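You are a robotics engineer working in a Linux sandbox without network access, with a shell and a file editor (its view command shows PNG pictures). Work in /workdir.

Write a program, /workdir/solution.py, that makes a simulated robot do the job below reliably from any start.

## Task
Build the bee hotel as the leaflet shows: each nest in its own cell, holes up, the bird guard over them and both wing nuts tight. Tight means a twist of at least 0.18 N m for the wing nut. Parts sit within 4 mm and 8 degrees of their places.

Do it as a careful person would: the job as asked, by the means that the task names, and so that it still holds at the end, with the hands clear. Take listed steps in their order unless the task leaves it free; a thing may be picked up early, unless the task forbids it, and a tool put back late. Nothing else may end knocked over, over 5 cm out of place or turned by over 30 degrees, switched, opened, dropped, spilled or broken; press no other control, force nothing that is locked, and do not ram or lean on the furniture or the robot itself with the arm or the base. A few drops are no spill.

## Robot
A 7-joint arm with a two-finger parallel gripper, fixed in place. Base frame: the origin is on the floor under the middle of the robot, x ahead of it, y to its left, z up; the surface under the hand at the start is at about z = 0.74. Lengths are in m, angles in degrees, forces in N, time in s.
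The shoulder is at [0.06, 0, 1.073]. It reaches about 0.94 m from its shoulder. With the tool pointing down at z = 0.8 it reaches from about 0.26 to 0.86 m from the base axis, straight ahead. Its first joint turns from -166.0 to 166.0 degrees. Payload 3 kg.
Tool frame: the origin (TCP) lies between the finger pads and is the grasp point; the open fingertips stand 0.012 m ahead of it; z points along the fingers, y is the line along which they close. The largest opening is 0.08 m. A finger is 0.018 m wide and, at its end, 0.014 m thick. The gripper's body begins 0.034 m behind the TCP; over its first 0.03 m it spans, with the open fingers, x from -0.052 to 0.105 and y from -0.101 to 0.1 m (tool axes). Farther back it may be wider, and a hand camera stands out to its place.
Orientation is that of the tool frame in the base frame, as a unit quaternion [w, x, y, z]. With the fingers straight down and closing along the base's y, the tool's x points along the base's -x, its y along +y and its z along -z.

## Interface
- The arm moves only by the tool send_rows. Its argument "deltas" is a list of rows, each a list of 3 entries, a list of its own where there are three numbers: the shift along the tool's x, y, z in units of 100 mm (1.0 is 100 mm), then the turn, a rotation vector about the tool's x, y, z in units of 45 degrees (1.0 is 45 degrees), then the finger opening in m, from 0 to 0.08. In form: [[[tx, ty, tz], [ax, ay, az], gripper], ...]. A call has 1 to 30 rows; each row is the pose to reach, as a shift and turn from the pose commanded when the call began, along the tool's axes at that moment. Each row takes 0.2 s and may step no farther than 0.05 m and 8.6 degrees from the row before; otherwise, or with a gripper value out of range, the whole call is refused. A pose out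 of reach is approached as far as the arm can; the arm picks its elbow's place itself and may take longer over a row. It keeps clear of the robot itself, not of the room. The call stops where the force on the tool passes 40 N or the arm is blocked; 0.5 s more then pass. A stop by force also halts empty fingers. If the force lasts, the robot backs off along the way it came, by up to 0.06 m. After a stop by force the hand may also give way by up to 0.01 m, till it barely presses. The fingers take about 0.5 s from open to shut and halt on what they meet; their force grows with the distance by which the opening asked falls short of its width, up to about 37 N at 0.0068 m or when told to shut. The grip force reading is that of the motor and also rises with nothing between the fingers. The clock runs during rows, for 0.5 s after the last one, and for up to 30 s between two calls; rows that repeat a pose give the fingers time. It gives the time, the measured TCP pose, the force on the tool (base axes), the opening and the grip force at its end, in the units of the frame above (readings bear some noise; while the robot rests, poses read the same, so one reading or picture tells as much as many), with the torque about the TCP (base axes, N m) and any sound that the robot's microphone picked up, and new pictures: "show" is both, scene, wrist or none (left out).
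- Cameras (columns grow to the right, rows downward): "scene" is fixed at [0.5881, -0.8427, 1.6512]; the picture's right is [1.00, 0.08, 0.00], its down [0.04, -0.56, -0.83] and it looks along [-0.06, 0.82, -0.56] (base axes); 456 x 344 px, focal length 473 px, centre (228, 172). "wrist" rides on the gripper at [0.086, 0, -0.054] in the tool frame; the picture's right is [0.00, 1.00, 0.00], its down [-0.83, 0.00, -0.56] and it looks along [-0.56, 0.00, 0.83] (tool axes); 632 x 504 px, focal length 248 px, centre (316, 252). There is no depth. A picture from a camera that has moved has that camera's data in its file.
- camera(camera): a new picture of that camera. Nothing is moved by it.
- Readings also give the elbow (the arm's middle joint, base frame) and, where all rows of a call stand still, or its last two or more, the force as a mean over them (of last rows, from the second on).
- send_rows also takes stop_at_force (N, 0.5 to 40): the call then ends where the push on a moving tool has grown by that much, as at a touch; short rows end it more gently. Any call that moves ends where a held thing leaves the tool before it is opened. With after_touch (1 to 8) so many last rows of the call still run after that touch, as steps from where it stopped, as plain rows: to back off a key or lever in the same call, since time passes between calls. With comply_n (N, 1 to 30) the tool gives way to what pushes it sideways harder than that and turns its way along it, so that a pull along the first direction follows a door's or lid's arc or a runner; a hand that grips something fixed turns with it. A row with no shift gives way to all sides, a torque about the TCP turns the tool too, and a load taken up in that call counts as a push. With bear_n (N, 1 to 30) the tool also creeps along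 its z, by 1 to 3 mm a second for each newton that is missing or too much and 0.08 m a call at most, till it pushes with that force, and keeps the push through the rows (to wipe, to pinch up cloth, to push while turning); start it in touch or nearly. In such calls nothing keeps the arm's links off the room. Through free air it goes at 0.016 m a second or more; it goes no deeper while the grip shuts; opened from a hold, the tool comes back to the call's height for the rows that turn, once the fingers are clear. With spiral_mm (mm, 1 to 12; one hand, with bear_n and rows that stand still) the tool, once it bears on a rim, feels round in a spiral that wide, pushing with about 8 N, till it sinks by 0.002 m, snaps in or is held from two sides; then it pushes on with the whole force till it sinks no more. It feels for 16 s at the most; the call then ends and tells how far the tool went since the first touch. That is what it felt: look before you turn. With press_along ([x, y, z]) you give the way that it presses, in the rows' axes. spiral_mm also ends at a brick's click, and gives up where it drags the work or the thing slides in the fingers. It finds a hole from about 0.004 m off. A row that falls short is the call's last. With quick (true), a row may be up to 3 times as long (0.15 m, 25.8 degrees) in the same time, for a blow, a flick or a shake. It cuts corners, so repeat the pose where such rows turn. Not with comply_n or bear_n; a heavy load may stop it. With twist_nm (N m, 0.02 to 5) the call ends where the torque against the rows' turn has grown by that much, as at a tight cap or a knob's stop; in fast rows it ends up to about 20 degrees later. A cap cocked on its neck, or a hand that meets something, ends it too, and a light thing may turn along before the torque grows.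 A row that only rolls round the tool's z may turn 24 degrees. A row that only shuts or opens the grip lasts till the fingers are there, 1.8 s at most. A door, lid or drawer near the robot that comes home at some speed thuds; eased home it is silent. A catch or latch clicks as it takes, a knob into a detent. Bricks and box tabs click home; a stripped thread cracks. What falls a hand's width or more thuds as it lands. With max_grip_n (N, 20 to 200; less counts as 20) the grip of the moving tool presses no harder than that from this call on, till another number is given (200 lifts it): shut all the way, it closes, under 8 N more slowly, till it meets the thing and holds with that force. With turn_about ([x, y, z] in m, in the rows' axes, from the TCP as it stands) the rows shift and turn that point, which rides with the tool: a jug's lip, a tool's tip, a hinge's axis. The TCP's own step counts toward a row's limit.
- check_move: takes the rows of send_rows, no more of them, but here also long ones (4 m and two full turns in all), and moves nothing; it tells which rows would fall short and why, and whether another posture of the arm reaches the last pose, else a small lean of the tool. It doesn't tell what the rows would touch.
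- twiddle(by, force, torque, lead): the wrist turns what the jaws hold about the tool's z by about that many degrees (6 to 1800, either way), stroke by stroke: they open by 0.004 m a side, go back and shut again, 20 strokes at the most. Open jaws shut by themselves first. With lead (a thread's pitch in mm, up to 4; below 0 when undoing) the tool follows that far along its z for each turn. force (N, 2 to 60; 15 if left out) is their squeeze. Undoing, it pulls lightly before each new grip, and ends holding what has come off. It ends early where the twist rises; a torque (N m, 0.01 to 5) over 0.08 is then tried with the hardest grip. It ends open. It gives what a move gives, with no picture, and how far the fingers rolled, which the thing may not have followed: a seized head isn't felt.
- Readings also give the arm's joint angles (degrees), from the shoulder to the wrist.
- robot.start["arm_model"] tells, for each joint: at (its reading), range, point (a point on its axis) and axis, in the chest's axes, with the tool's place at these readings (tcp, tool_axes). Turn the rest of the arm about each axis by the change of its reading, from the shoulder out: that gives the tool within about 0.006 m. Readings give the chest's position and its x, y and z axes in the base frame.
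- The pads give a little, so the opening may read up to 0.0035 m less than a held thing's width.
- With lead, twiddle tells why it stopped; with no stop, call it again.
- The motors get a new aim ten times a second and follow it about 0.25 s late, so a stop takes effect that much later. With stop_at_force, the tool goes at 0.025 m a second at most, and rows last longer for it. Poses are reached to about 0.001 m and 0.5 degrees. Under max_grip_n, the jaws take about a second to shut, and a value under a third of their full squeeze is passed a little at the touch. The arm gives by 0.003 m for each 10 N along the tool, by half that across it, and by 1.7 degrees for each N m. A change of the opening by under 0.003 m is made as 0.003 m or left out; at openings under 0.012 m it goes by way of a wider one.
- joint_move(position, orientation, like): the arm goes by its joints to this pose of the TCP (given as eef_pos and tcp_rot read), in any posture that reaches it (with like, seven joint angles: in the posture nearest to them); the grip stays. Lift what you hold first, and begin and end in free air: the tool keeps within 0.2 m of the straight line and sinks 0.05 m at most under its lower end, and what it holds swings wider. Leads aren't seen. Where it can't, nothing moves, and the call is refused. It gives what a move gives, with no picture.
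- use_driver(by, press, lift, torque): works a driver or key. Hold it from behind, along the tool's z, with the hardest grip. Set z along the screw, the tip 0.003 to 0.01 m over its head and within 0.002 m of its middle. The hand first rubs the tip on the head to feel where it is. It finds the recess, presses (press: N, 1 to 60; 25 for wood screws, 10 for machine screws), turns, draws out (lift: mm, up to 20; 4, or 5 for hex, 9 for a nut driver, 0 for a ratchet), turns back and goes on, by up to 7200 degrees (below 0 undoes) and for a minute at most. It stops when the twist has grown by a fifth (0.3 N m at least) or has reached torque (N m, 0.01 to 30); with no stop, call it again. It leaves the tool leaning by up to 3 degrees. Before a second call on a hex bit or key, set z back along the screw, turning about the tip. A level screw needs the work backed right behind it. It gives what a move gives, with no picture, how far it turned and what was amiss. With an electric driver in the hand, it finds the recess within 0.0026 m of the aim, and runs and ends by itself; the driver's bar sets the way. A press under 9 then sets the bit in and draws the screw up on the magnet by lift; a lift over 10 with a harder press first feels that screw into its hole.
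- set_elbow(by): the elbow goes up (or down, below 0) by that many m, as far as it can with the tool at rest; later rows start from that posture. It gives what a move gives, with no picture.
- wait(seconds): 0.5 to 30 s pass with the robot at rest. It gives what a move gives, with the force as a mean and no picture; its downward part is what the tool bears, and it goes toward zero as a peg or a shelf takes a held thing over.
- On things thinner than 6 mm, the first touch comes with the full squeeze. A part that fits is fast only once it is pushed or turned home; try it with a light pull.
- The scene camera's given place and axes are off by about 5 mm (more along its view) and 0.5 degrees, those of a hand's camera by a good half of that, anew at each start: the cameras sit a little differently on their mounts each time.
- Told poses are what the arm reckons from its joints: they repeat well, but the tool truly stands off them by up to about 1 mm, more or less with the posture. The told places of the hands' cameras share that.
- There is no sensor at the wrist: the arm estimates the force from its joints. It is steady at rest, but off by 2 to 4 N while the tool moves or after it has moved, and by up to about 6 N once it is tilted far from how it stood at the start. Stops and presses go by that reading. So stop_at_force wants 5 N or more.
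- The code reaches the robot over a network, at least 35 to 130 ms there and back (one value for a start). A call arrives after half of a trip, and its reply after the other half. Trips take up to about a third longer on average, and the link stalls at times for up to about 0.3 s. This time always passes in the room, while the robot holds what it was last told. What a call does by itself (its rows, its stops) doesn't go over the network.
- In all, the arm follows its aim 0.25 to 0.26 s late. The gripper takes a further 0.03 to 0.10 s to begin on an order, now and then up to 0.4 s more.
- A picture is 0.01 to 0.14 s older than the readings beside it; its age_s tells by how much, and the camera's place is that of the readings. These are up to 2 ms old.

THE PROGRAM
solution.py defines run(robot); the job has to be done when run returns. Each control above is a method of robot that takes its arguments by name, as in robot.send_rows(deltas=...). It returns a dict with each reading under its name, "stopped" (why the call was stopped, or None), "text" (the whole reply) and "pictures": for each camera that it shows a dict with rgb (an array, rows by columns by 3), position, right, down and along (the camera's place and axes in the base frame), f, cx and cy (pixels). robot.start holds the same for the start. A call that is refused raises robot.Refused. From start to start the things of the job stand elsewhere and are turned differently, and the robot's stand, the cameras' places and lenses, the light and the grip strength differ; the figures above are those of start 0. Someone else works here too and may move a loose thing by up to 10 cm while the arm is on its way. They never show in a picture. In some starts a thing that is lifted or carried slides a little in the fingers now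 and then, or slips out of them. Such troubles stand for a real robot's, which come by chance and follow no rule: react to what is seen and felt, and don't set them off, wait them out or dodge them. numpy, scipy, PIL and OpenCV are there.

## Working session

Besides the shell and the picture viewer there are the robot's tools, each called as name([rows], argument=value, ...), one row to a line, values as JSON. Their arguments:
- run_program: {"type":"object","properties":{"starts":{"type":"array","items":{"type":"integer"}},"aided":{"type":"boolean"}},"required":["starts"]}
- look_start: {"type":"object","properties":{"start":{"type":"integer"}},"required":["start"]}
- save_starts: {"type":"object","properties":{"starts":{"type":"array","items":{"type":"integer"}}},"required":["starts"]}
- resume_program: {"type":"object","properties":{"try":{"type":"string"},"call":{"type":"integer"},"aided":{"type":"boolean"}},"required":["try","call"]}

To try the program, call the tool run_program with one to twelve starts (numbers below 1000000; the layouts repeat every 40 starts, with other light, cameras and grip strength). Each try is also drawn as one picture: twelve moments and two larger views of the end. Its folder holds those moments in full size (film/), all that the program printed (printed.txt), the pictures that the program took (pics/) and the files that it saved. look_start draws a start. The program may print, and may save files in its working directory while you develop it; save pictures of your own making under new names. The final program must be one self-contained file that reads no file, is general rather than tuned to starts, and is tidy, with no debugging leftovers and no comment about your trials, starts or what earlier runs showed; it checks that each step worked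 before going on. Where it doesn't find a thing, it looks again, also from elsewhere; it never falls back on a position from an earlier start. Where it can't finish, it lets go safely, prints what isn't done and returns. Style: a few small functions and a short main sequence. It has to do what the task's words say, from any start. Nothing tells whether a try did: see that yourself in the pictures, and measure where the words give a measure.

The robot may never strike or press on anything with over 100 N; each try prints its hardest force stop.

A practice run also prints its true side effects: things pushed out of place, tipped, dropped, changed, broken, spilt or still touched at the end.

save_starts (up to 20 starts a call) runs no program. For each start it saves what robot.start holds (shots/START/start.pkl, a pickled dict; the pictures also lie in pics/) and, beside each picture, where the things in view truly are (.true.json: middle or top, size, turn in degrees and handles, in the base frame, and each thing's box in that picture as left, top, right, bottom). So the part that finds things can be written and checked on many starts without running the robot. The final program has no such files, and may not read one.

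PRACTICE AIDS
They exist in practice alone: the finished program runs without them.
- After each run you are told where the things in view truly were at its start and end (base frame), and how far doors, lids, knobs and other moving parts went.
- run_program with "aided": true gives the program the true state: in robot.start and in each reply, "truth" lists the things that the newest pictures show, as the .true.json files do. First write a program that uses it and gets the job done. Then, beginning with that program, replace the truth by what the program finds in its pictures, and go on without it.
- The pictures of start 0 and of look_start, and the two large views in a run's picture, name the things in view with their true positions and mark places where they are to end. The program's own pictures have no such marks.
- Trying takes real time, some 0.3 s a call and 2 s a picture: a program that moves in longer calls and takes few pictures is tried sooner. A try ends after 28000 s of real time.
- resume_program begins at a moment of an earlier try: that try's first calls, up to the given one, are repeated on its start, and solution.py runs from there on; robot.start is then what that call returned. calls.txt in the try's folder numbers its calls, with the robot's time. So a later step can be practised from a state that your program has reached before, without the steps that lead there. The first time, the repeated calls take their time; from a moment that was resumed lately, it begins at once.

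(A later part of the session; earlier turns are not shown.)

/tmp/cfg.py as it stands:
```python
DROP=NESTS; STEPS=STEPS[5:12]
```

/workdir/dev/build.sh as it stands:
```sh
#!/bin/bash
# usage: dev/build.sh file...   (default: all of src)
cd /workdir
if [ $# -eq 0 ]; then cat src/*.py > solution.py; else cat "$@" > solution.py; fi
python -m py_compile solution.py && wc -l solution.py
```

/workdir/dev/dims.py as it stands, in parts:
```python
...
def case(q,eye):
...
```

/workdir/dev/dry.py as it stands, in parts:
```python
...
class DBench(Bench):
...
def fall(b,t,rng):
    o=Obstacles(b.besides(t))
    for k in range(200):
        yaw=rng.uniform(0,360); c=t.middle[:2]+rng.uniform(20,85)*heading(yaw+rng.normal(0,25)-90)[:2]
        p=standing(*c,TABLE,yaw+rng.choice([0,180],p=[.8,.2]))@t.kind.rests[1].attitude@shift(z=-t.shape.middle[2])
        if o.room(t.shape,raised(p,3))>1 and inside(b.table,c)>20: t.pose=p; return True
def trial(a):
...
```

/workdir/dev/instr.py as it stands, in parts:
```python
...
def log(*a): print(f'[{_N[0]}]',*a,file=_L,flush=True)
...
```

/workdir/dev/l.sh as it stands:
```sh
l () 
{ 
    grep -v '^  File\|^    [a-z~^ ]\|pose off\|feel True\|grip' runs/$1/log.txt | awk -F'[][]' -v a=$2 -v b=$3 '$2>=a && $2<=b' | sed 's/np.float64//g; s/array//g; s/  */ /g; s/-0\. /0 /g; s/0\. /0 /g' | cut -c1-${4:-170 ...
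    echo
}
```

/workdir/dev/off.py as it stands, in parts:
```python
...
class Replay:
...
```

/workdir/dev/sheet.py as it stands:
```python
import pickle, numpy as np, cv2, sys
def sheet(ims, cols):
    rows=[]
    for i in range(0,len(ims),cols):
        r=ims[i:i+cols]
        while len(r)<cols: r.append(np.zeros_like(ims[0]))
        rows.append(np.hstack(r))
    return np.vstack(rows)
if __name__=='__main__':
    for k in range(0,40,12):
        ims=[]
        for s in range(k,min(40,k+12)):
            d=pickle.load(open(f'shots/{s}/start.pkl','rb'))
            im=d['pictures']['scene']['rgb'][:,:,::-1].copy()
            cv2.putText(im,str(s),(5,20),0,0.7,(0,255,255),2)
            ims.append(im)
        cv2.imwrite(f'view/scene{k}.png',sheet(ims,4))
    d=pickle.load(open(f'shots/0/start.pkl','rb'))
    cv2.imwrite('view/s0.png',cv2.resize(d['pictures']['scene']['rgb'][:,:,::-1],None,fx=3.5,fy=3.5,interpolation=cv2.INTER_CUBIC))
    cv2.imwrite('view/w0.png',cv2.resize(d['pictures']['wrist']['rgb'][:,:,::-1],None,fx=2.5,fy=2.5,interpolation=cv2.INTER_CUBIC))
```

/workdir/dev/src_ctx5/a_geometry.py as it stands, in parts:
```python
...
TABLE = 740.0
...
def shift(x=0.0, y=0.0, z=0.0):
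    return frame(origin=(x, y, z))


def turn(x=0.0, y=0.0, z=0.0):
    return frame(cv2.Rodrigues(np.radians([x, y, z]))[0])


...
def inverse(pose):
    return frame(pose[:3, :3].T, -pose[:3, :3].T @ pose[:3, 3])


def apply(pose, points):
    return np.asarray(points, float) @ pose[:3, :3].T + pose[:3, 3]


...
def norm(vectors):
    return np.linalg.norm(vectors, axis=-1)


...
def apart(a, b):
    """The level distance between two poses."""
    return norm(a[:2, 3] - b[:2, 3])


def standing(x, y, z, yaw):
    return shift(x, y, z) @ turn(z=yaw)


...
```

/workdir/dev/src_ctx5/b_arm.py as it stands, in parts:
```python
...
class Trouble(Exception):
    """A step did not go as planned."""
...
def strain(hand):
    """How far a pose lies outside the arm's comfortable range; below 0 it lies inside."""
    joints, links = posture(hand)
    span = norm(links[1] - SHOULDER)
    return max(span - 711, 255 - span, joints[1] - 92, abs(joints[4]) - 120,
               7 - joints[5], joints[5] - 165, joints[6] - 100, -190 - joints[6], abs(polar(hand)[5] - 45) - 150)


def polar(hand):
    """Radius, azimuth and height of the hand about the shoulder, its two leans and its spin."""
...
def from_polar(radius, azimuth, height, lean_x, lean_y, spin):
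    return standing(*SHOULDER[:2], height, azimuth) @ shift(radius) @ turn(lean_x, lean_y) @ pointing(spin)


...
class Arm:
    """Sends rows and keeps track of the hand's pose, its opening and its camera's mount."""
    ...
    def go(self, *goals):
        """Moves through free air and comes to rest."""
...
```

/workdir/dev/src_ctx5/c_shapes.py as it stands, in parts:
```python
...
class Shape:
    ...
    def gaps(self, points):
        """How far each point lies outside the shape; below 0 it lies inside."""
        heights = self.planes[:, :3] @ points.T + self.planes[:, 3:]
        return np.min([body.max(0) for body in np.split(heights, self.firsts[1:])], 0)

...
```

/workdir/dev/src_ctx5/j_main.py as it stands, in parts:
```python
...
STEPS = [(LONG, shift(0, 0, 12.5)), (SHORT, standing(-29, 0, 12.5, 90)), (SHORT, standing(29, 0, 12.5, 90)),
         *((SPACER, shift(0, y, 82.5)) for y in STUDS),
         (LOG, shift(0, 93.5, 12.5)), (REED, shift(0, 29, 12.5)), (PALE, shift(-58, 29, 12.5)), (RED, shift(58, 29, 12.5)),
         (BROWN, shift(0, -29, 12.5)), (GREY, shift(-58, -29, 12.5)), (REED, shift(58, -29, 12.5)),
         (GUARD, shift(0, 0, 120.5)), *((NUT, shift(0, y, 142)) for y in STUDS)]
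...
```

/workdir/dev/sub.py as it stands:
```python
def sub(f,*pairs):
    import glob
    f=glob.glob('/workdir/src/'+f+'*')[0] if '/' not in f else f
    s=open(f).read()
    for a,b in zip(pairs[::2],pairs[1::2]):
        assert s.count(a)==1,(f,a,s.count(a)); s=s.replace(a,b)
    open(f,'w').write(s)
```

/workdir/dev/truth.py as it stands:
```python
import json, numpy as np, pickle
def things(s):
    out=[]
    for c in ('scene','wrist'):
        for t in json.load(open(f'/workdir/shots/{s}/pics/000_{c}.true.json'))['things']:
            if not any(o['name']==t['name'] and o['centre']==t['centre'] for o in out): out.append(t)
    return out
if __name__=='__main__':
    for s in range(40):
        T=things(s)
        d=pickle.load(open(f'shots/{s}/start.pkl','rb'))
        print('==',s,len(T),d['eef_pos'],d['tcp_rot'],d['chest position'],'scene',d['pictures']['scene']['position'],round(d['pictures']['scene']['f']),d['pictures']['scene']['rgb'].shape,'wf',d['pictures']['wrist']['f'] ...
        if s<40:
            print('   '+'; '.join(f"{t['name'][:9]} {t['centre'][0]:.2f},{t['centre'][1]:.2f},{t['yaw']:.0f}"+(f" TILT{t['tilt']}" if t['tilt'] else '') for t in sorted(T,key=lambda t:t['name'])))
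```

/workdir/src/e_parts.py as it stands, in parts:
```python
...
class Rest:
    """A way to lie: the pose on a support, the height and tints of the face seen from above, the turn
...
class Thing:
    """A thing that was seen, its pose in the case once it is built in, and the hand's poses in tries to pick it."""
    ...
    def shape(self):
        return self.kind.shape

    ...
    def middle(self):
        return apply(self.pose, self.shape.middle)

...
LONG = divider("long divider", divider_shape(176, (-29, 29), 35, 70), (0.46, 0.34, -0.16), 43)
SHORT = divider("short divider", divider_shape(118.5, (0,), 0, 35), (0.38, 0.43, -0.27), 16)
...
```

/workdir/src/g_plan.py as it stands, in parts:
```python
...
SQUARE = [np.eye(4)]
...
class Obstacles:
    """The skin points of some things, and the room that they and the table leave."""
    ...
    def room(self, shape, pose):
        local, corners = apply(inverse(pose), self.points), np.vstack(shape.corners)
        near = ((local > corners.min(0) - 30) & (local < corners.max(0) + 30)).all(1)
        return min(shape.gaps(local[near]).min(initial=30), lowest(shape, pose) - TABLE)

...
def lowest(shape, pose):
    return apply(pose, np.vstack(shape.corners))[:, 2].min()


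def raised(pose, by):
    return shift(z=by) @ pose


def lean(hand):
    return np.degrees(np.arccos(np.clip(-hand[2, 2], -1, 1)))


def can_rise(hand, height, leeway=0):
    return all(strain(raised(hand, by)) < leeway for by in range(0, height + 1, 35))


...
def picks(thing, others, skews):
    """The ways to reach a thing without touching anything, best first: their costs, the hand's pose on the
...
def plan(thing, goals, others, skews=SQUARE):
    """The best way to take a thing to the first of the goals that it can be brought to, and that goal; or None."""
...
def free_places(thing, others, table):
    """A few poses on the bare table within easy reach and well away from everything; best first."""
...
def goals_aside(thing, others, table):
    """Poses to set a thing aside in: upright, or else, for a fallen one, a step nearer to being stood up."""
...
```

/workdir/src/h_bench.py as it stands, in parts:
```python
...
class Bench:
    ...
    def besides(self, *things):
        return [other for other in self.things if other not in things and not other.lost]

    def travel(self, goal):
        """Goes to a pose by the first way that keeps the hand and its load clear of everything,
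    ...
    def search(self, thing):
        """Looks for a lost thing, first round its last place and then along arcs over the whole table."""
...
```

```bash
cd /workdir && cat > dev/t1.py <<'E'
import sys; sys.path.insert(0,'/workdir/dev')
from dry import *
p=standing(560,0,TABLE,20)
for k in (SHORT,LONG):
    t=Thing(k,p@k.rests[1].attitude@shift(z=-35)); o=picks(t,[],SQUARE); print(k.name,len(o),t.fallen,lowest(t.shape,t.pose))
    goals=[standing(560,200,TABLE,0)]
    e=Thing(k,p@k.rests[3].attitude@shift(z=-35)); print(len(picks(e,[],SQUARE)),lowest(e.shape,e.pose),bool(plan(e,goals,[])),bool(plan(t,[e.pose],[])),bool(plan(t,[t.pose],[])))
E
python dev/t1.py
```

```text
short divider 8 True 740.0
3 740.0 True False True
long divider 8 True 740.0
3 740.0 True False True
```

```bash
cd /workdir && cat >> dev/t1.py <<'E'
for c,reach,g,w in o:
    print(round(c),polar(t.pose@reach),[(round(lean(e.pose@tw@g)),round(strain(e.pose@tw@g)),can_rise(e.pose@tw@g,140)) for tw in k.twins])
E
python dev/t1.py
```

```text
short divider 8 True 740.0
3 740.0 True False True
long divider 8 True 740.0
3 740.0 True False True
41 [513.18   0.53 753.5    0.    -0.    19.47] [(90, 25, False), (90, 10, False)]
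44 [486.87  -0.56 753.5    0.    -0.    20.56] [(90, 26, False), (90, 12, False)]
76 [486.87  -0.56 756.5  -13.    34.64  20.56] [(127, 14, False), (53, 4, False)]
76 [513.18   0.53 756.5  -12.33  34.89  19.47] [(127, 13, False), (53, 4, False)]
84 [486.87  -0.56 756.35 -15.81  42.13  20.56] [(135, 13, False), (45, 4, False)]
84 [513.18   0.53 756.35 -15.    42.43  19.47] [(135, 12, False), (45, 4, False)]
91 [486.87  -0.56 756.79 -18.26  48.69  20.56] [(142, 12, False), (38, 4, False)]
91 [513.18   0.53 756.79 -17.33  49.03  19.47] [(142, 11, False), (38, 4, False)]
```

```bash
cd /workdir && cat > dev/t1.py <<'E'
import sys; sys.path.insert(0,'/workdir/dev')
from dry import *
for s,i in ((0,0),(10,1),(18,0),(32,2)):
    b=DBench(s); rng=np.random.default_rng(s*100+i); t=[t for t in b.things if t.kind is STEPS[i][0]][0]; fall(b,t,rng)
    print(s,polar(shift(*t.middle))[:3],lowest(t.shape,t.pose),len(picks(t,b.besides(t),SQUARE)),len(picks(t,[],SQUARE)),len(list(goals_aside(t,b.besides(t),b.table))),[ (o.kind.name[:5],round(Obstacles([o]).room(t.shape,raised(t.pose,30)))) for o in b.besides(t) if apart(o.pose,t.pose)<170])
E
python dev/t1.py
```

```text
0 [503.93  16.85 743.  ] 740.0 0 16 76 [('short', 2), ('short', 16), ('space', 30), ('wing ', 23), ('wing ', 30), ('divid', 2)]
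10 [580.15  27.79 743.  ] 740.0 0 8 20 [('long ', 2), ('short', 4), ('space', 26), ('divid', 2)]
18 [584.24  18.32 743.  ] 740.0 0 16 1 [('short', 2), ('short', 30), ('space', 30), ('wing ', -3), ('wing ', 30), ('divid', 2)]
32 [513.42  12.01 743.  ] 740.0 0 8 26 [('long ', 8), ('short', 2), ('wing ', 30), ('wing ', 30), ('divid', 2)]
```

```bash
cd /workdir && python - <<'E'
import sys; sys.path.insert(0,'dev')
from sub import sub
sub('dev/dry.py',"        p=standing(*c,TABLE","        if t.kind in (LONG,SHORT): c=t.middle[:2]+rng.uniform(0,1)*(b.case.middle[:2]-t.middle[:2])+rng.normal(0,70,2)\n        p=standing(*c,TABLE",
"        if o.room(t.shape,raised(p,3))>1 and","        if all(x.shape.gaps(apply(inverse(x.pose)@raised(p,1),t.shape.skin)).min()>0 for x in b.besides(t)) and o.room(t.shape,raised(p,3))>1 and","for k in range(200):","for k in range(600):")
E
time timeout 570 python dev/dry.py "[(s,s%3) for s in range(0,40,2)]" all
```

```text
6 of 18 mean picks 3.61
0:0 r669 long ~(r673 l0 s72) long ~(r684 l0 s0) long ~(r684 l0 s0) long ~(r684 l0 s0) long ~(r684 l0 s0) long ~(r684 l0 s180) long ~(r684 l0 s180) !!loop
2:2 r560 short~(r555 l0 s98) short~(r656 l0 s0) short~(r656 l0 s0) short~(r656 l0 s0) short~(r656 l0 s0) short~(r684 l0 s0) short~(r684 l0 s0) !!loop
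4:1 r494 short~(r480 l6 s171) short~(r656 l0 s0) short~(r594 l45 s-0) short~(r658 l53 s118) short(r596 l0 s-0)
6:0 r334 long ~(r346 l37 s29) long ~(r658 l37 s118)
8:2 r390 brown(r397 l0 s47) short~(r404 l6 s33) short~(r506 l0 s0) brown(r430 l0 s90) short~(r418 l6 s31) short~(r566 l0 s0) short~(r444 l0 s180) !!loop
10:1 r511 short~(r521 l0 s42) short~(r626 l0 s180) pale (r674 l0 s56) short~(r628 l6 s53) short~(r502 l0 s29) short~(r656 l0 s0) short~(r502 l0 s29) !!loop
14:2 r470 short~(r457 l37 s-23) short~(r551 l45 s93) short(r534 l0 s0)
18:0 r747 long ~(r735 l0 s26) reed (r450 l0 s45) !!the hand can't get at the long divider
20:2 r534 !!the hand can't get at the short divider
22:1 r306 !!the hand can't get at the short divider
24:0 r390 !!the hand can't get at the long divider
26:2 r316 !!the hand can't get at the short divider
28:1 r574 reed (r441 l0 s51) !!the hand can't get at the short divider
30:0 r515 pale (r436 l0 s25) long ~(r522 l6 s69) long ~(r416 l37 s0) long ~(r431 l53 s87)
32:2 r440 short~(r447 l36 s-89) short~(r658 l45 s149) short~(r658 l53 s118) short(r564 l0 s0)
34:1 r357 pale (r319 l15 s23) short~(r370 l6 s31) short~(r596 l0 s0) short~(r476 l0 s0) short~(r596 l0 s0) short~(r476 l0 s0) short~(r596 l0 s180) !!loop
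36:0 r712 long ~(r708 l52 s-92) long ~(r628 l37 s118)
38:2 r660 short~(r646 l36 s-36) short~(r656 l0 s0) short~(r654 l0 s0) short~(r502 l0 s29) short~(r654 l0 s0) short~(r502 l0 s29) short~(r626 l0 s0) !!loop
real	3m8.712s
user	5m54.799s
sys	0m3.398s
```

```bash
cd /workdir && python - <<'E'
import sys; sys.path.insert(0,'dev')
from sub import sub
sub('e_',"Rest(shift(z=end) @ turn(z=90) @ turn(y=90),","Rest(shift(z=end) @ turn(y=90),",
"product((-14, 14), (0, 180), (0, 37, 45, 52))]","product((-14, 14, 12 - end, end - 12), (0, 180), (0, 37, 45, 52))]")
sub('g_','''    yield from (goal for goal in goals if plan(Thing(thing.kind, goal), places, others))
    yield from (goal for goal in goals if apart(goal, thing.pose) > 120)
''','''    for _ in range(2):
        targets, places = places, []
        for goal in goals:
            if plan(Thing(thing.kind, goal), targets, others):
                places.append(goal)
                yield goal
''')
E
time timeout 570 python dev/dry.py "[(s,s%3) for s in range(0,40,2)]" all
```

```text
13 of 18 mean picks 3.28
0:0 r669 long ~(r650 l37 s-101) long ~(r645 l37 s0)
2:2 r560 short~(r544 l37 s-73) pale (r428 l0 s54) short~(r658 l37 s31) short~(r670 l38 s91) short~(r455 l53 s0) short(r446 l0 s0)
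4:1 r494 short~(r448 l0 s182) short~(r658 l37 s31) short~(r605 l45 s180) short(r446 l0 s0)
6:0 r334 long ~(r346 l37 s29) long ~(r618 l37 s149)
8:2 r390 short~(r436 l6 s10) short~(r476 l45 s0) short~(r515 l53 s0) short(r446 l0 s0)
10:1 r511 grey (r534 l0 s41) short~(r501 l0 s44) short~(r420 l52 s-33) short~(r485 l45 s-0) short(r566 l0 s0)
14:2 r470 short~(r513 l37 s-21) short~(r645 l37 s0) short(r536 l0 s0)
18:0 r747 !!the hand can't get at the long divider
20:2 r534 !!the hand can't get at the short divider
22:1 r306 red n(r396 l0 s87) pale (r394 l0 s22) short~(r298 l52 s-96) short~(r455 l45 s180) short(r414 l0 s0)
24:0 r390 reed (r320 l15 s44) long ~(r400 l45 s80) long ~(r455 l37 s0)
26:2 r316 !!the hand can't get at the short divider
28:1 r574 reed (r441 l0 s51) !!the hand can't get at the short divider
30:0 r515 pale (r436 l0 s25) long ~(r522 l6 s69) long ~(r416 l37 s0) long ~(r455 l53 s0)
32:2 r440 short~(r447 l36 s-89) short~(r670 l38 s91) short~(r648 l53 s149) short(r564 l0 s0)
34:1 r357 pale (r319 l15 s23) reed (r676 l0 s42) short~(r370 l6 s31) reed (r640 l0 s45) nest (r453 l0 s39) short~(r658 l37 s31) short~(r670 l38 s91) !!loop
36:0 r712 reed (r378 l0 s51) long ~(r690 l37 s-104) long ~(r615 l37 s0)
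38:2 r660 grey (r493 l0 s-15) pale (r461 l0 s2) pale (r460 l0 s0) short~(r646 l36 s-36) short~(r618 l45 s31) short(r536 l0 s0)
real	4m3.930s
user	7m49.686s
sys	0m2.887s
```

```bash
cd /workdir && cat > dev/drop3.py <<'E'

# ---- dev: let held things go somewhere on the carry
_send=Arm.send; _dropped=set(); _rng=[None]
def _sd(s,poses,**k):
    b=_B[0]
    if b.held and len(poses)>9 and not k and id(b.held) not in _dropped and b.held.kind in DROP and not b.held.fallen:
        if _rng[0] is None: _rng[0]=np.random.default_rng(int(abs(b.case.pose[0,3])*100))
        n=int(_rng[0].integers(3,len(poses)-3)); flat=len(_dropped)<FLAT
        _dropped.add(id(b.held))
        if flat:
            p=free_places(b.held,b.besides(b.held),b.table)[1]; b.travel(from_polar(*polar(p)[:2],TABLE+150,0,0,_rng[0].uniform(0,90))); s.go(s.pose@turn(x=35)); poses=[s.pose]*3; n=0
        else: _send(s,poses[:n])
        s.aim=s.gap+10
        try: _send(s,poses[n:n+3])
        except Trouble: pass
        log('=== DEV DROP',b.held.kind.name,n,len(poses)); raise Trouble('dev drop')
    return _send(s,poses,**k)
Arm.send=_sd
E
echo 'DROP=(LONG,SHORT); FLAT=1; STEPS=STEPS[:3]' > dev/cfg.py; dev/build.sh src/*.py dev/instr.py dev/drop3.py dev/cfg.py
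```

```text
1508 solution.py
```

run_program(starts=[38,22,24,27], aided=true)

```text
start 38: the program ran to its end; ended at 889 s after 431 calls; force stops 0; side effects: none; picture: runs/031_start38/film.png
truly, at the start (base frame, m): bee hotel case middle [0.455, 0.548, 0.814], turned -62.0 degrees; long divider middle [0.579, 0.27, 0.79], turned -45.0 degrees; short divider middle [0.515, 0.247, 0.79], turned -45.0 degrees; spacer middle [0.742, 0.356, 0.762], turned -70.0 degrees; short divider middle [0.474, 0.206, 0.79], turned -45.0 degrees; spacer middle [0.615, 0.393, 0.759], turned 94.0 degrees; pale nest block middle [0.392, 0.32, 0.785], turned -44.0 degrees; reed bundle middle [0.142, 0.724, 0.785], turned 172.0 degrees; red nest block middle [0.338, 0.778, 0.785], turned -86.0 degrees; grey nest block middle [0.294, 0.434, 0.785], turned -43.0 degrees; brown nest block middle [0.267, 0.724, 0.785], turned -14.0 degrees; reed bundle middle [0.204, 0.587, 0.785], turned 24.0 degrees; nest log middle [-0.009, 0.807, 0.785], turned -108.0 degrees; bird guard middle [0.704, 0.335, 0.748], turned -39.0 degrees; wing nut middle [0.625, 0.136, 0.772], turned -45.0 degrees; wing nut middle [0.584, 0.095, 0.772], turned -45.0 degrees
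truly, at the end (base frame, m): bee hotel case middle [0.455, 0.548, 0.814], turned -62.0 degrees; long divider middle [0.418, 0.541, 0.823], turned 118.0 degrees; short divider middle [0.515, 0.247, 0.79], turned -45.0 degrees; spacer middle [0.742, 0.356, 0.762], turned -70.0 degrees; short divider middle [0.474, 0.206, 0.79], turned -45.0 degrees; spacer middle [0.615, 0.393, 0.759], turned 94.0 degrees; pale nest block middle [0.392, 0.32, 0.785], turned -44.0 degrees; reed bundle middle [0.19, 0.747, 0.785], turned -174.0 degrees; red nest block middle [0.338, 0.778, 0.785], turned -86.0 degrees; grey nest block middle [0.294, 0.434, 0.785], turned -43.0 degrees; brown nest block middle [0.267, 0.724, 0.785], turned -14.0 degrees; reed bundle middle [0.204, 0.586, 0.785], turned 24.0 degrees; nest log middle [-0.009, 0.807, 0.785], turned -108.0 degrees; bird guard middle [0.704, 0.335, 0.748], turned -39.0 degrees; wing nut middle [0.625, 0.136, 0.772], turned -45.0 degrees; wing nut middle [0.584, 0.095, 0.772], turned -45.0 degrees
Not finished: the fingers missed the long divider. Not built in: long divider, short divider, short divider, bird guard, nest log, pale nest block, red nest block, grey nest block, brown nest block, reed bundle, reed bundle, wing nut, wing nut, spacer, spacer.

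start 22: the program ran to its end; ended at 939 s after 458 calls; force stops 0; side effects: none; picture: runs/031_start22/film.png
truly, at the start (base frame, m): bee hotel case middle [0.537, -0.292, 0.814], turned -136.0 degrees; long divider middle [0.302, -0.455, 0.79], turned -137.0 degrees; short divider middle [0.28, -0.39, 0.79], turned -137.0 degrees; spacer middle [0.359, -0.576, 0.762], turned -87.0 degrees; short divider middle [0.24, -0.348, 0.79], turned -137.0 degrees; spacer middle [0.325, -0.284, 0.759], turned -12.0 degrees; pale nest block middle [0.413, -0.174, 0.785], turned 86.0 degrees; reed bundle middle [0.848, -0.119, 0.785], turned 43.0 degrees; red nest block middle [0.451, -0.065, 0.785], turned -102.0 degrees; grey nest block middle [0.799, 0.015, 0.785], turned -33.0 degrees; brown nest block middle [0.664, -0.168, 0.785], turned -29.0 degrees; reed bundle middle [0.616, -0.094, 0.785], turned 27.0 degrees; nest log middle [0.588, 0.036, 0.785], turned -93.0 degrees; bird guard middle [0.393, -0.558, 0.748], turned 30.0 degrees; wing nut middle [0.166, -0.497, 0.772], turned -137.0 degrees; wing nut middle [0.127, -0.454, 0.772], turned -137.0 degrees
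truly, at the end (base frame, m): bee hotel case middle [0.537, -0.292, 0.814], turned -136.0 degrees; long divider middle [0.512, -0.266, 0.788], turned 44.0 degrees; short divider middle [0.531, -0.244, 0.831], turned 134.0 degrees; spacer middle [0.359, -0.576, 0.762], turned -87.0 degrees; short divider middle [0.482, -0.411, 0.77], turned 170.0 degrees; spacer middle [0.325, -0.284, 0.759], turned -12.0 degrees; pale nest block middle [0.413, -0.174, 0.785], turned 86.0 degrees; reed bundle middle [0.848, -0.119, 0.785], turned 43.0 degrees; red nest block middle [0.451, -0.065, 0.785], turned -102.0 degrees; grey nest block middle [0.799, 0.015, 0.785], turned -33.0 degrees; brown nest block middle [0.664, -0.168, 0.785], turned -29.0 degrees; reed bundle middle [0.616, -0.094, 0.785], turned 27.0 degrees; nest log middle [0.038, -0.639, 0.785], turned 175.0 degrees; bird guard middle [0.393, -0.558, 0.748], turned 30.0 degrees; wing nut middle [0.166, -0.497, 0.772], turned -137.0 degrees; wing nut middle [0.126, -0.454, 0.772], turned -137.0 degrees
RuntimeError: dev: gave up on short divider

start 24: the program ran to its end; ended at 792 s after 384 calls; force stops 0; side effects: none; picture: runs/031_start24/film.png
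truly, at the start (base frame, m): bee hotel case middle [0.585, 0.079, 0.814], turned 93.0 degrees; long divider middle [0.505, -0.16, 0.79], turned -93.0 degrees; short divider middle [0.444, -0.129, 0.79], turned -93.0 degrees; spacer middle [0.433, -0.355, 0.759], turned -34.0 degrees; short divider middle [0.386, -0.126, 0.79], turned -93.0 degrees; spacer middle [0.382, 0.036, 0.759], turned -46.0 degrees; pale nest block middle [0.519, 0.272, 0.785], turned -32.0 degrees; reed bundle middle [0.521, 0.619, 0.785], turned -170.0 degrees; red nest block middle [0.586, 0.416, 0.785], turned 17.0 degrees; grey nest block middle [0.637, 0.334, 0.785], turned -42.0 degrees; brown nest block middle [0.396, 0.397, 0.785], turned 145.0 degrees; reed bundle middle [0.356, 0.121, 0.785], turned 6.0 degrees; nest log middle [0.439, 0.493, 0.785], turned -110.0 degrees; bird guard middle [0.663, -0.162, 0.748], turned -76.0 degrees; wing nut middle [0.436, -0.285, 0.772], turned -93.0 degrees; wing nut middle [0.378, -0.282, 0.772], turned -93.0 degrees
truly, at the end (base frame, m): bee hotel case middle [0.585, 0.079, 0.814], turned 93.0 degrees; long divider middle [0.62, 0.081, 0.788], turned 93.0 degrees; short divider middle [0.528, -0.048, 0.757], turned -31.0 degrees; spacer middle [0.433, -0.355, 0.759], turned -34.0 degrees; short divider middle [0.625, 0.052, 0.831], turned -177.0 degrees; pale nest block middle [0.519, 0.272, 0.785], turned -32.0 degrees; reed bundle middle [0.521, 0.619, 0.785], turned -170.0 degrees; red nest block middle [0.586, 0.416, 0.785], turned 17.0 degrees; grey nest block middle [0.637, 0.334, 0.785], turned -42.0 degrees; brown nest block middle [0.396, 0.397, 0.785], turned 145.0 degrees; reed bundle middle [0.356, 0.121, 0.785],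 turned 6.0 degrees; nest log middle [0.439, 0.493, 0.785], turned -110.0 degrees; bird guard middle [0.663, -0.162, 0.748], turned -76.0 degrees
RuntimeError: dev: gave up on short divider

start 27: the program ran to its end; ended at 810 s after 249 calls; force stops 0; side effects: none; picture: runs/031_start27/film.png
truly, at the start (base frame, m): bee hotel case middle [0.288, 0.451, 0.814], turned 146.0 degrees; long divider middle [0.512, 0.249, 0.79], turned -38.0 degrees; short divider middle [0.452, 0.217, 0.79], turned -38.0 degrees; spacer middle [0.568, 0.415, 0.762], turned 6.0 degrees; short divider middle [0.416, 0.171, 0.79], turned -38.0 degrees; spacer middle [0.686, 0.29, 0.746], turned 47.0 degrees; pale nest block middle [0.459, 0.612, 0.785], turned 46.0 degrees; reed bundle middle [0.28, 0.694, 0.785], turned 154.0 degrees; red nest block middle [0.178, 0.71, 0.785], turned 131.0 degrees; grey nest block middle [0.122, 0.66, 0.785], turned 73.0 degrees; brown nest block middle [0.081, 0.567, 0.785], turned -164.0 degrees; reed bundle middle [0.016, 0.65, 0.785], turned 145.0 degrees; nest log middle [0.054, 0.773, 0.785], turned 105.0 degrees; bird guard middle [0.598, 0.382, 0.748], turned -44.0 degrees; wing nut middle [0.575, 0.121, 0.772], turned -38.0 degrees; wing nut middle [0.539, 0.075, 0.772], turned -38.0 degrees
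truly, at the end (base frame, m): bee hotel case middle [0.288, 0.451, 0.814], turned 145.0 degrees; long divider middle [0.309, 0.48, 0.788], turned 145.0 degrees; short divider middle [0.322, 0.473, 0.826], turned -149.0 degrees; spacer middle [0.568, 0.415, 0.762], turned 6.0 degrees; short divider middle [0.31, 0.215, 0.751], turned -90.0 degrees; spacer middle [0.686, 0.29, 0.746], turned 47.0 degrees; pale nest block middle [0.459, 0.612, 0.785], turned 46.0 degrees; reed bundle middle [0.28, 0.694, 0.785], turned 154.0 degrees; red nest block middle [0.178, 0.71, 0.785], turned 131.0 degrees; grey nest block middle [0.122, 0.66, 0.785], turned 73.0 degrees; brown nest block middle [0.081, 0.567, 0.785], turned -164.0 degrees; reed bundle middle [0.016, 0.65, 0.785], turned 145.0 degrees; nest log middle [0.054, 0.773, 0.785], turned 105.0 degrees; bird guard middle [0.598, 0.382, 0.748], turned -44.0 degrees; wing nut middle [0.575, 0.121, 0.772], turned -38.0 degrees; wing nut middle [0.539, 0.075, 0.772], turned -38.0 degrees
Not finished: the hand can't get at the short divider. Not built in: short divider, short divider, bird guard, nest log, pale nest block, red nest block, grey nest block, brown nest block, reed bundle, reed bundle, wing nut, wing nut, spacer, spacer.
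```

```bash
cd /workdir && for d in runs/031*; do echo "## $d"; grep 'DEV DROP\|TROUBLE in build\|=== set_aside\|=== build_in.*True\|TRUE off .* divider\|find .* divider' $d/log.txt | grep -v 'dev drop' | sed 's/  */ /g; s/np.float64//g; s/array//g; s/TROUBLE in build_in ://; s/ divider//; s/=== //; s/TRUE off \([a-z]*\) \[.*\] at/@/; s/\[(\([0-9., ]*\)).*/(\1)/' | awk '{k=$0; sub(/^\[[0-9]*\]/,"",k)} k!=p{print} {p=k}' | awk '!/@/ || !s[$3 $4 $5]++' | cut -c1-80 | head -34 | tr '\n' '|'; echo; done
```

```text
## runs/031_start22
[24] find long (([ 300., -455., 790.]), (1.0)) (0.24, 0.58, 0.64)|[24] find short (([ 239., -348., 790.]), (1.0)) (0.44, 0.75, 0.77)|[24] find short (([ 278., -391., 790.]), (1.0)) (0.38, 0.75, 0.71)|[38] DEV DROP long 0 3|[43] @ [-0.103, -0.553, 0.743] tilt 90|[47] find long (([-105., -552., 743.]), (0.0)) (0.31, 0.41, 0.87)|[66] set_aside long True fallen True |[118]  the long does not go in|[158] build_in long True t=277.1 |[168] DEV DROP short 12 24|[173] @ [0.482, -0.411, 0.77] tilt 144|[177] find short None (0.03, 0.22, 0.39)|[184] find short None (0.08, 0.44, 0.43)|[200] find short (([694., 265., 803.]), (0.1)) (0.21, 0.48, 0.65)|[211] DEV DROP short 17 24|[216] @ [0.531, -0.244, 0.831] tilt 29|[220] find short None (0.04, 0.46, 0.29)|[227] find short None (0.05, 0.42, 0.33)|[243] find short None (0.13, 0.45, 0.53)|[260] find short None (0.05, 0.44, 0.35)|[277] find short (([543., 103., 795.]), (-0.1)) (0.18, 0.5, 0.6)|[277] set_aside short False fallen True (8.6s)|[296] set_aside nest log True fallen False |[304]  the fingers missed the short|[312] find short None (0.03, 0.42, 0.26)|[312] find short None (0.03, 0.42, 0.25)|[319] find short None (0.03, 0.34, 0.29)|[319] find short None (0.03, 0.34, 0.3)|[335] find short (([ 486., -283.,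 792.]), (1.0)) (0.18, 0.55, 0.57)|[335] find short None (0.12, 0.44, 0.53)|[342] find short None (0.06, 0.39, 0.39)|[358] find short None (0.12, 0.47, 0.51)|[375] find short None (0.05, 0.45, 0.33)|[392] find short None (0.07, 0.46, 0.38)|
## runs/031_start24
[24] find long (([ 505., -161., 790.]), (1.0)) (0.26, 0.74, 0.6)|[24] find short (([ 387., -128., 790.]), (1.0)) (0.39, 0.7, 0.75)|[24] find short (([ 444., -130., 790.]), (1.0)) (0.31, 0.71, 0.66)|[37] DEV DROP long 0 3|[42] @ [0.537, -0.485, 0.743] tilt 90|[46] find long (([ 537., -486., 743.]), (0.0)) (0.24, 0.34, 0.84)|[65] set_aside long True fallen True (2.7s)|[117]  the long does not go in|[127] @ [0.503, -0.501, 0.775] tilt 0|[157] build_in long True t=287.4 |[165]  a part slipped out of the fingers|[171] @ [0.386, -0.128, 0.79] tilt 0|[175] find short (([ 387., -128., 790.]), (1.0)) (0.53, 0.76, 0.83)|[185] DEV DROP short 14 18|[190] @ [0.625, 0.052, 0.831] tilt 29|[194] find short None (0.04, 0.18, 0.5)|[201] find short None (0.05, 0.46, 0.34)|[217] find short None (0.08, 0.51, 0.4)|[234] find short (([625., 112., 780.]), (1.0)) (0.2, 0.51, 0.62)|[245] DEV DROP short 9 18|[254] find short None (0.05, 0.35, 0.38)|[254] find short None (0.06, 0.4, 0.4)|[261] find short (([529., -49., 758.]), (0.4)) (0.13, 0.24, 0.74)|[261] find short None (0.06, 0.38, 0.39)|[268] find short None (0.06, 0.36, 0.4)|[284] find short None (0.09, 0.53, 0.4)|[301] find short None (0.08, 0.57, 0.37)|[318] find short None (0.1, 0.45, 0.47)|[318]  the short is nowhere to be seen|[334] find short None (0.04, 0.51, 0.28)|[350] find short None (0.12, 0.46, 0.52)|[367] find short None (0.07, 0.5, 0.37)|[384] find short None (0.08, 0.44, 0.43)|
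## runs/031_start27
[24] find long (([512., 249., 790.]), (1.0)) (0.27, 0.52, 0.72)|[24] find short (([417., 171., 790.]), (1.0)) (0.3, 0.52, 0.76)|[24] find short (([452., 217., 793.]), (1.0)) (0.26, 0.52, 0.71)|[37] DEV DROP long 0 3|[42] @ [0.704, 0.038, 0.743] tilt 90|[46] find long (([704., 38., 743.]), (0.0)) (0.26, 0.4, 0.8)|[64] set_aside long True fallen True |[66] @ [0.752, 0.084, 0.743] tilt 90|[66]  the long is not where it was|[75] find long (([752., 84., 743.]), (0.0)) (0.25, 0.39, 0.8)|[93] set_aside long True fallen True |[111] build_in long True t=225.4 |[121] DEV DROP short 5 18|[126] @ [0.453, 0.221, 0.79] tilt 8|[130] find short (([310., 216., 749.]), (-0.2)) (0.17, 0.42, 0.64)|[140] DEV DROP short 15 20|[145] @ [0.322, 0.473, 0.826] tilt 90|[149] find short (([322., 473., 825.]), (0.0)) (0.31, 0.49, 0.8)|[149] set_aside short False fallen True (4.3s)|[149] set_aside short False fallen True (4.7s)|[149]  the hand can't get at the short|[157] set_aside short False fallen True (3.8s)|[157] set_aside short False fallen True (9.9s)|[157]  the hand can't get at the short|[166] set_aside short False fallen True (3.6s)|[166] set_aside short False fallen True (8.4s)|[166]  the hand can't get at the short|[175] set_aside short False fallen True (4.2s)|[175] set_aside short False fallen True (9.7s)|[175]  the hand can't get at the short|[184] set_aside short False fallen True (3.9s)|[184] set_aside short False fallen True (5.5s)|[184]  the hand can't get at the short|[193] set_aside short False fallen True (3.4s)|
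## runs/031_start38
[25] find long (([579., 270., 790.]), (1.0)) (0.34, 0.68, 0.71)|[25] find short (([515., 247., 790.]), (1.0)) (0.58, 0.82, 0.85)|[25] find short (([474., 206., 790.]), (1.0)) (0.55, 0.81, 0.82)|[39] DEV DROP long 0 3|[44] @ [0.105, 0.656, 0.743] tilt 90|[48] find long (([104., 655., 743.]), (-0.0)) (0.46, 0.67, 0.83)|[56]  the fingers missed the long|[60] @ [0.114, 0.664, 0.743] tilt 90|[64] find long (([114., 664., 743.]), (0.0)) (0.43, 0.65, 0.81)|[72]  the fingers missed the long|[76] @ [0.13, 0.676, 0.743] tilt 90|[80] find long (([130., 675., 743.]), (0.0)) (0.38, 0.59, 0.81)|[98] set_aside long True fallen True (5.0s)|[116] set_aside long True fallen True |[134] @ [0.417, 0.543, 0.824] tilt 27|[134]  the long is not where it was put|[143] find long None (0.07, 0.65, 0.33)|[150] find long None (0.06, 0.42, 0.39)|[166] find long (([443., 492., 828.]), (0.0)) (0.22, 0.74, 0.54)|[173]  the fingers missed the long|[182] find long None (0.05, 0.4, 0.35)|[189] find long None (0.05, 0.43, 0.34)|[205] find long (([441., 500., 831.]), (-0.1)) (0.17, 0.71, 0.48)|[207]  the long is not where it was|[216] find long None (0.06, 0.57, 0.32)|[223] find long None (0.05, 0.54, 0.31)|[239] find long (([442., 496., 828.]), (-0.0)) (0.22, 0.72, 0.55)|[246]  the fingers missed the long|[255] find long None (0.05, 0.51, 0.32)|[262] find long None (0.05, 0.57, 0.29)|[278] find long (([439., 501., 828.]), (0.0)) (0.22, 0.75, 0.54)|[284]  the fingers met something at the long|[289] @ [0.418, 0.542, 0.823] tilt 27|[293] find long None (0.05, 0.42, 0.35)|
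```

```bash
cd /workdir && cat > dev/pics.py <<'E'
"""dev/pics.py RUN:call... : wrist pictures side by side."""
import sys; sys.path.insert(0,'/workdir/dev')
from off import *
ims=[]
for a in sys.argv[1:]:
    r,n=a.split(':'); R=Replay(r); n=min(R.cams,key=lambda c:abs(c-int(n)))
    im=cv2.imread(R.files[R.cams.index(n)])[:340,100:530].copy(); cv2.putText(im,f'{r[-2:]}:{n}',(5,25),0,0.8,(0,255,255),2); ims.append(im)
while len(ims)%3: ims.append(ims[0]*0)
cv2.imwrite('/workdir/view/a.png',np.vstack([np.hstack(ims[i:i+3]) for i in range(0,len(ims),3)]))
E
python dev/pics.py 031_start22:175 031_start22:218 031_start24:192 031_start24:259 031_start27:147 031_start38:141; source dev/l.sh; l 031_start22 66 122 130 | grep -v 'fit case\|TRUE held' | head -40; l 031_start38 48 57 150; l 031_start38 122 134 130 | grep -v 'fit case'
```

```text
[66] === set_aside long divider True fallen True 
[66] === build_in long divider False t=140.2 
[66] plan long divider [631.77 -94.87 906. -17.86 32.4 28.87] g [-78. 0 60.] w 6 goal [524.77 -30.67 752.5 ] up 1.0 
[68] fit long divider 0.98 [-1.16 1.03 0 0 0 0.98] [68]
[70] fit long divider 0.91 [-0.2 -0.06 0 0 0 -0.62] [70]
[70] fit long divider 0.92 [ 0.09 0.07 0 0 0 0.48] [70, 68]
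[78] fit long divider hand 0.68 [-0.77 0.07 0.82 0.09 -0.14 -0.08] [78]
[78] fit long divider hand 0.88 [-3.51 0.12 2.09 0.21 -2.16 -0.14] [78]
[80] fit long divider hand 0.88 [ 0.15 0.01 -0.26 0.01 0.03 -0.02] [80]
[81] lined up rise 25 [509.64 -39.51 886.16 50.56 -5.47 83.48] in case [ 0 0 12.5 0 0 180 ] 
[82] CALL send_rows {'stop_at_force': 8.0} | eef_pos: [0.4536, -0.3244, 0.8823] ; ft_force: [-0.9, 2.6, 2.7] ; opening: 0.006 ; j:
[82] feel False left [ 0.38 -0.19 46.14] 
[85] fit long divider hand 0.82 [-0.11 0.06 -0.41 0.11 0 -0.12] [85]
[87] fit long divider hand 0.91 [-0.03 0.02 -0.28 0.02 0 -0.03] [87]
[88] lined up rise 25 [509.83 -39.54 885.97 50.56 -5.3 83.42] in case [ 0 0 12.5 0 0 180 ] 
[89] CALL send_rows {'stop_at_force': 8.0} | eef_pos: [0.4535, -0.3241, 0.8821] ; ft_force: [-0.4, 2.9, -0.1] ; opening: 0.006 ; j
[89] feel False left [ 0.31 0.44 46.13] 
[92] fit long divider hand 0.88 [-0.24 0.03 -0.35 0.04 -0.01 -0.06] [92]
[94] fit long divider hand 0.91 [-0.02 0 -0.46 -0.02 0 0 ] [94]
[95] lined up rise 25 [510.79 -39.57 885.84 50.53 -5.25 83.41] in case [ 0 1. 12.5 0 0 180 ] 
[96] CALL send_rows {'stop_at_force': 8.0} | eef_pos: [0.4534, -0.3245, 0.8821] ; ft_force: [-1.4, 2.5, 1.5] ; opening: 0.006 ; j:
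[96] feel False left [-0.35 0.87 46.26] 
[99] fit long divider hand 0.91 [-0.02 0.03 -0.8 0.04 0.03 -0.04] [99]
[101] fit long divider hand 0.91 [ 0.01 0 -0.68 0 0.01 -0.01] [101]
[102] lined up rise 25 [508.7 -39.53 885.7 50.54 -5.24 83.32] in case [ 0 -1. 12.5 0 0 180 ] 
[103] CALL send_rows {'stop_at_force': 8.0} | eef_pos: [0.4525, -0.3231, 0.8817] ; ft_force: [-1.5, 2.8, 1.3] ; opening: 0.006 ; j
[103] feel False left [ 0.14 0.68 46. ] 
[106] fit long divider hand 0.88 [-0.03 0.01 -0.82 -0.01 0.02 0.01] [106]
[108] fit long divider hand 0.91 [ 0.04 -0.02 -0.88 -0.04 0.01 0.02] [108]
[109] lined up rise 27 [509.77 -39.66 885.68 50.55 -5.19 83.45] in case [ 1. 0 12.5 0 0 180 ] 
[110] CALL send_rows {'stop_at_force': 8.0} | eef_pos: [0.4534, -0.3245, 0.8816] ; ft_force: [-2.0, 2.6, 1.3] ; opening: 0.006 ; j
[110] feel False left [ 0.98 0.88 43.92] 
[113] fit long divider hand 0.86 [ 0.05 -0.02 -1.17 0.01 0.04 0.01] [113]
[115] fit long divider hand 0.91 [-0.03 0 -1.11 -0.05 0.03 0.06] [115]
[116] lined up rise 25 [509.76 -39.46 885.54 50.57 -5.5 83.21] in case [ -1. 0 12.5 0 0 180 ] 
[117] CALL send_rows {'stop_at_force': 8.0} | eef_pos: [0.4538, -0.324, 0.8816] ; ft_force: [-0.4, 2.2, 0.4] ; opening: 0.006 ; j:
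[117] feel False left [ 0.21 -0.05 46.06] 
[118] TROUBLE in build_in : the long divider does not go in

[48] TRUE off long divider [ 23.74 30.76 -124.06] at [0.105, 0.656, 0.743] tilt 90
[48] fit long divider 0.20 [ 2.12 3.3 0 0 0 0 ] [44, 46, 48]
[48] fit long divider 0.25 [11.2 0.86 -0.6 -2.48 -1.75 -0.6 ] [44, 46, 48]
[48] fit nest log 0.80 [-0.36 0.34 0 0 0 0 ] [44, 46, 48]
[48] fit reed bundle 0.59 [ 0.01 -0.78 0 0 0 0 ] [44, 46, 48]
[48] fit reed bundle 0.72 [-0.02 -0.12 0 0 0 0 ] [44, 46, 48]
[48] find long divider (([104., 655., 743.]), (-0.0)) [(0.46, 0.67, 0.83), (0.26, 0.67, 0.63), (0.21, 0.44, 0.69)]
[48] reviewed [ 37.66 639.61 890 ] lost [] (5.4s)
[48] === recovered (5.4s)
[48] plan long divider NONE 
[48] plan long divider NONE 
[48] plan long divider NONE 
[48] plan long divider NONE 
[48] plan long divider NONE 
[48] plan long divider [615. 92. 906. 0 -37. 180.] g [-78. 0 60.] w 6 goal [490 76. 740.] up 1.0 
[48] plan long divider NONE 
[48] plan long divider [661.77 93.08 906. -17.89 32.39 28.92] g [-78. 0 60.] w 6 goal [490 76. 740.] up 1.0 
[48] plan long divider NONE 
[48] plan long divider [618.48 90.84 906. 23.28 -38.51 31.16] g [78. 0 60.] w 6 goal [490 76. 740.] up 1.0 
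[48] plan long divider NONE 
[48] plan long divider [661.77 90.92 906. 17.89 32.39 -28.92] g [-78. 0 60.] w 6 goal [490 76. 740.] up 1.0 
[48] plan long divider NONE 
[48] plan long divider [618.48 93.16 906. -19.14 -31.66 148.84] g [-78. 0 60.] w 6 goal [490 76. 740.] up 1.0 
[48] plan long divider NONE 
[48] plan long divider NONE 
[48] plan long divider NONE 
[48] plan long divider [645. 0 906. 0 -37. 180.] g [-78. 0 60.] w 6 goal [490 76. 740.] up 1.0 
[48] plan long divider NONE 
[48] plan long divider NONE 
[48] plan long divider NONE 
[48] plan long divider [648.47 -1.1 906. 23.25 -38.53 31.1 ] g [78. 0 60.] w 6 goal [490 76. 740.] up 1.0 
[48] plan long divider NONE 
[48] plan long divider NONE 
[48] plan long divider NONE 
[48] plan long divider [648.47 1.1 906. -19.11 -31.68 148.9 ] g [-78. 0 60.] w 6 goal [490 76. 740.] up 1.0 
[48] plan long divider NONE 
[48] plan long divider [515. 76. 906. 0 37. 0.] g [-78. 0 60.] w 6 goal [490 76. 740.] up 1.0 
[48] plan long divider NONE 
[48] plan long divider NONE 
[48] plan long divider NONE 
[48] plan long divider [511.8 77.4 906. -17.71 32.49 28.6 ] g [-78. 0 60.] w 6 goal [490 76. 740.] up 1.0 
[48] plan long divider NONE 
[48] plan long divider [468.52 74.47 906. 23.53 -38.36 31.53] g [78. 0 60.] w 6 goal [490 76. 740.] up 1.0 
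[48] plan long divider NONE 
[48] plan long divider [511.8 74.6 906. 21.54 39.51 151.4 ] g [78. 0 60.] w 6 goal [490 76. 740.] up 1.0 
[48] plan long divider NONE 
[48] plan long divider [468.52 77.53 906. -19.35 -31.54 148.47] g [-78. 0 60.] w 6 goal [490 76. 740.] up 1.0 
[48] plan long divider NONE 
[48] plan long divider [575. 84. 906. 0 37. 0.] g [-78. 0 60.] w 6 goal [490 76. 740.] up 1.0 
[48] plan long divider NONE 
[48] plan long divider NONE 
[48] plan long divider NONE 
[48] plan long divider [571.79 85.25 906. -17.8 32.44 28.75] g [-78. 0 60.] w 6 goal [490 76. 740.] up 1.0 
[48] plan long divider NONE 
[48] plan long divider [528.5 82.64 906. 23.42 -38.43 31.36] g [78. 0 60.] w 6 goal [490 76. 740.] up 1.0 
[48] plan long divider NONE 
[48] plan long divider [571.79 82.75 906. 21.64 39.45 151.25] g [78. 0 60.] w 6 goal [490 76. 740.] up 1.0 
[48] plan long divider NONE 
[48] plan long divider [528.5 85.36 906. -19.25 -31.6 148.64] g [-78. 0 60.] w 6 goal [490 76. 740.] up 1.0 
[48] plan long divider NONE 
[48] plan long divider [640.05 91.28 904. 38. 0.47 90.72] g [76. 8. 35.] w 70 goal [609.94 90.36 828. ] up 0.0 
[48] plan long divider [564. 92. 756.79 0 52. 0 ] g [76. 13.79 35. ] w 70 goal [705. 0 828.] up 0.0 
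[48] plan long divider [709.06 90.77 759.18 -4.29 -4.19 44.36] g [76. 16.18 35. ] w 70 goal [640.96 88.87 743. ] up 0.0 (5.5s)
[50] fit long divider 0.88 [ 0.17 -0.42 0 0 0 -0.03] [50]
[53] fit long divider 0.57 [-0.3 -0.44 0 0 0 0.1 ] [53]
[53] fit long divider 0.92 [ 0.14 -0.06 -1.15 -0.1 0.02 0.02] [53]
[53] fit long divider 0.89 [-0.02 -0.01 0 0 0 0.01] [53, 50]
[56] TROUBLE in set_aside : the fingers missed the long divider
[56] TROUBLE in build_in : the fingers missed the long divider

[127] TRUE held long divider err(tool) [-1.06 -0.17 -0.27] tilt 0 believed 0.0
[127] TRUE off reed bundle [22.18 10.71 0 ] at [0.19, 0.747, 0.785] tilt 0
[127] fit long divider hand 0.78 [-0.06 0.16 -0.08 -0.05 0.05 0.08] [127]
[127] fit long divider hand 0.95 [-4.36 0.07 1.99 0.61 7.56 0.21] [127]
[129] TRUE held long divider err(tool) [-7.11 1.07 -5.97] tilt 8 believed 0.0
[129] TRUE off reed bundle [22.18 10.71 0 ] at [0.19, 0.747, 0.785] tilt 0
[129] fit long divider hand 0.98 [-0.24 0.09 -0.06 0.12 -0.12 -0.03] [129]
[130] lined up rise 25 [610.36 48.79 884.56 56.79 -20.65 69.73] in case [ 0 0 12.5 0 0 180 ] 
[134] TRUE off long divider [-6.47 11.42 36.5 ] at [0.417, 0.543, 0.824] tilt 27
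[134] TRUE off reed bundle [22.18 10.71 0 ] at [0.19, 0.747, 0.785] tilt 0
[134] fit long divider 0.71 [-0.02 0.96 7.19 1. -0.02 0.02] [134]
[134] fit long divider 0.70 [ 0.05 0.96 7.14 1.04 -0.05 0.01] [134]
[134] TROUBLE in build_in : the long divider is not where it was put
```

View /workdir/view/a.png

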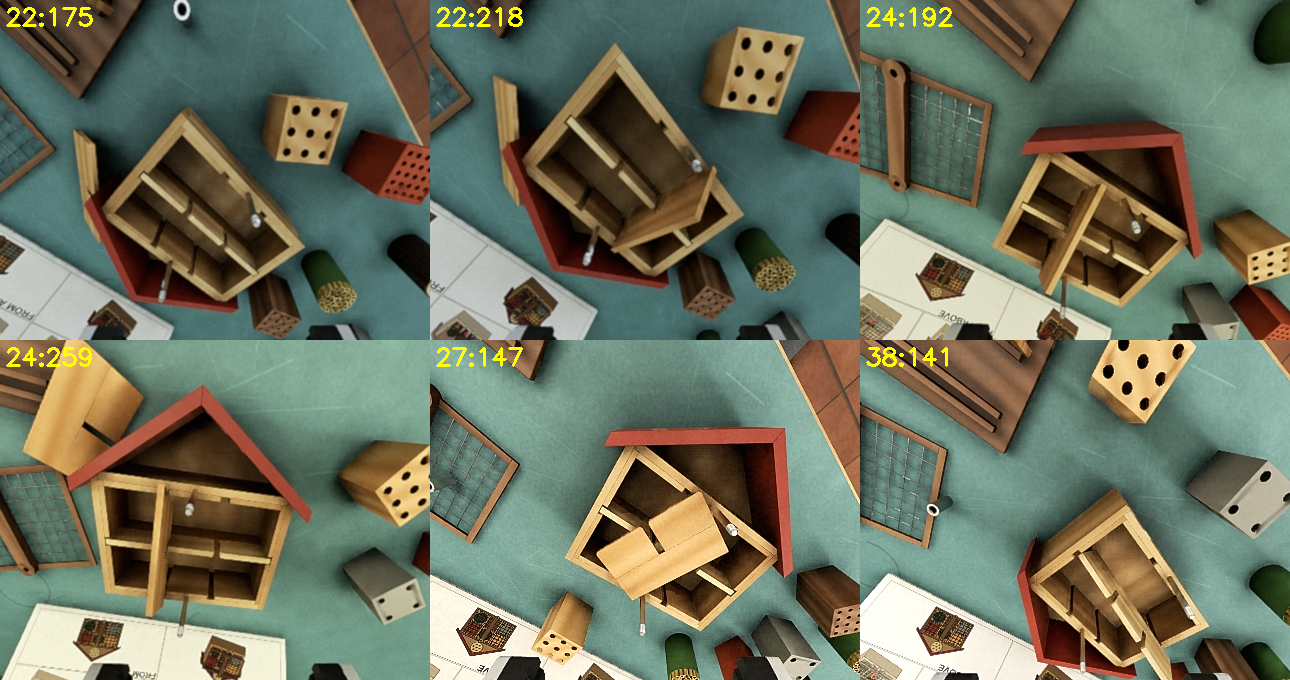

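```bash
cd /workdir && python - <<'E'
import glob,re,numpy as np
seen=set()
for d in sorted(glob.glob('runs/0*')):
    try: L=open(d+'/log.txt').read().split('\n')
    except: continue
    if any('DEV DROP' in l for l in L) and not '031' in d: continue
    plan=None
    for i,l in enumerate(L):
        m=re.match(r'\[(\d+)\]\s+plan (\w+).*?\[\s*([-\d.]+)\s+([-\d.]+)\s+([-\d.]+)',l)
        if m: plan=m
        if 'left the tool' in l and plan and not any('DEV DROP' in x for x in L[i:i+2]):
            e=re.search(r'eef_pos: \[([-\d., ]+)\]',l); p=1000*np.array(eval(e[1])); r,a,z=map(float,plan.groups()[2:])
            q=np.array([60+r*np.cos(np.radians(a)),r*np.sin(np.radians(a)),z]); row=re.search(r'row (\d+)',l)
            key=(d.split('start')[1],plan[2],round(r/10))
            if key in seen: continue
            seen.add(key); print(d[5:],l.split()[0],plan[2],'row',row and row[1],'up',round(p[2]-q[2]),'away',round(np.linalg.norm((p-q)[:2])),'thud'*('thud' in l))
E
```

```text
012_start45 [34] long row 13 up 156 away 285 Traceback (most recent call last):
  File "<stdin>", line 12, in <module>
TypeError: 'NoneType' object is not subscriptable
```

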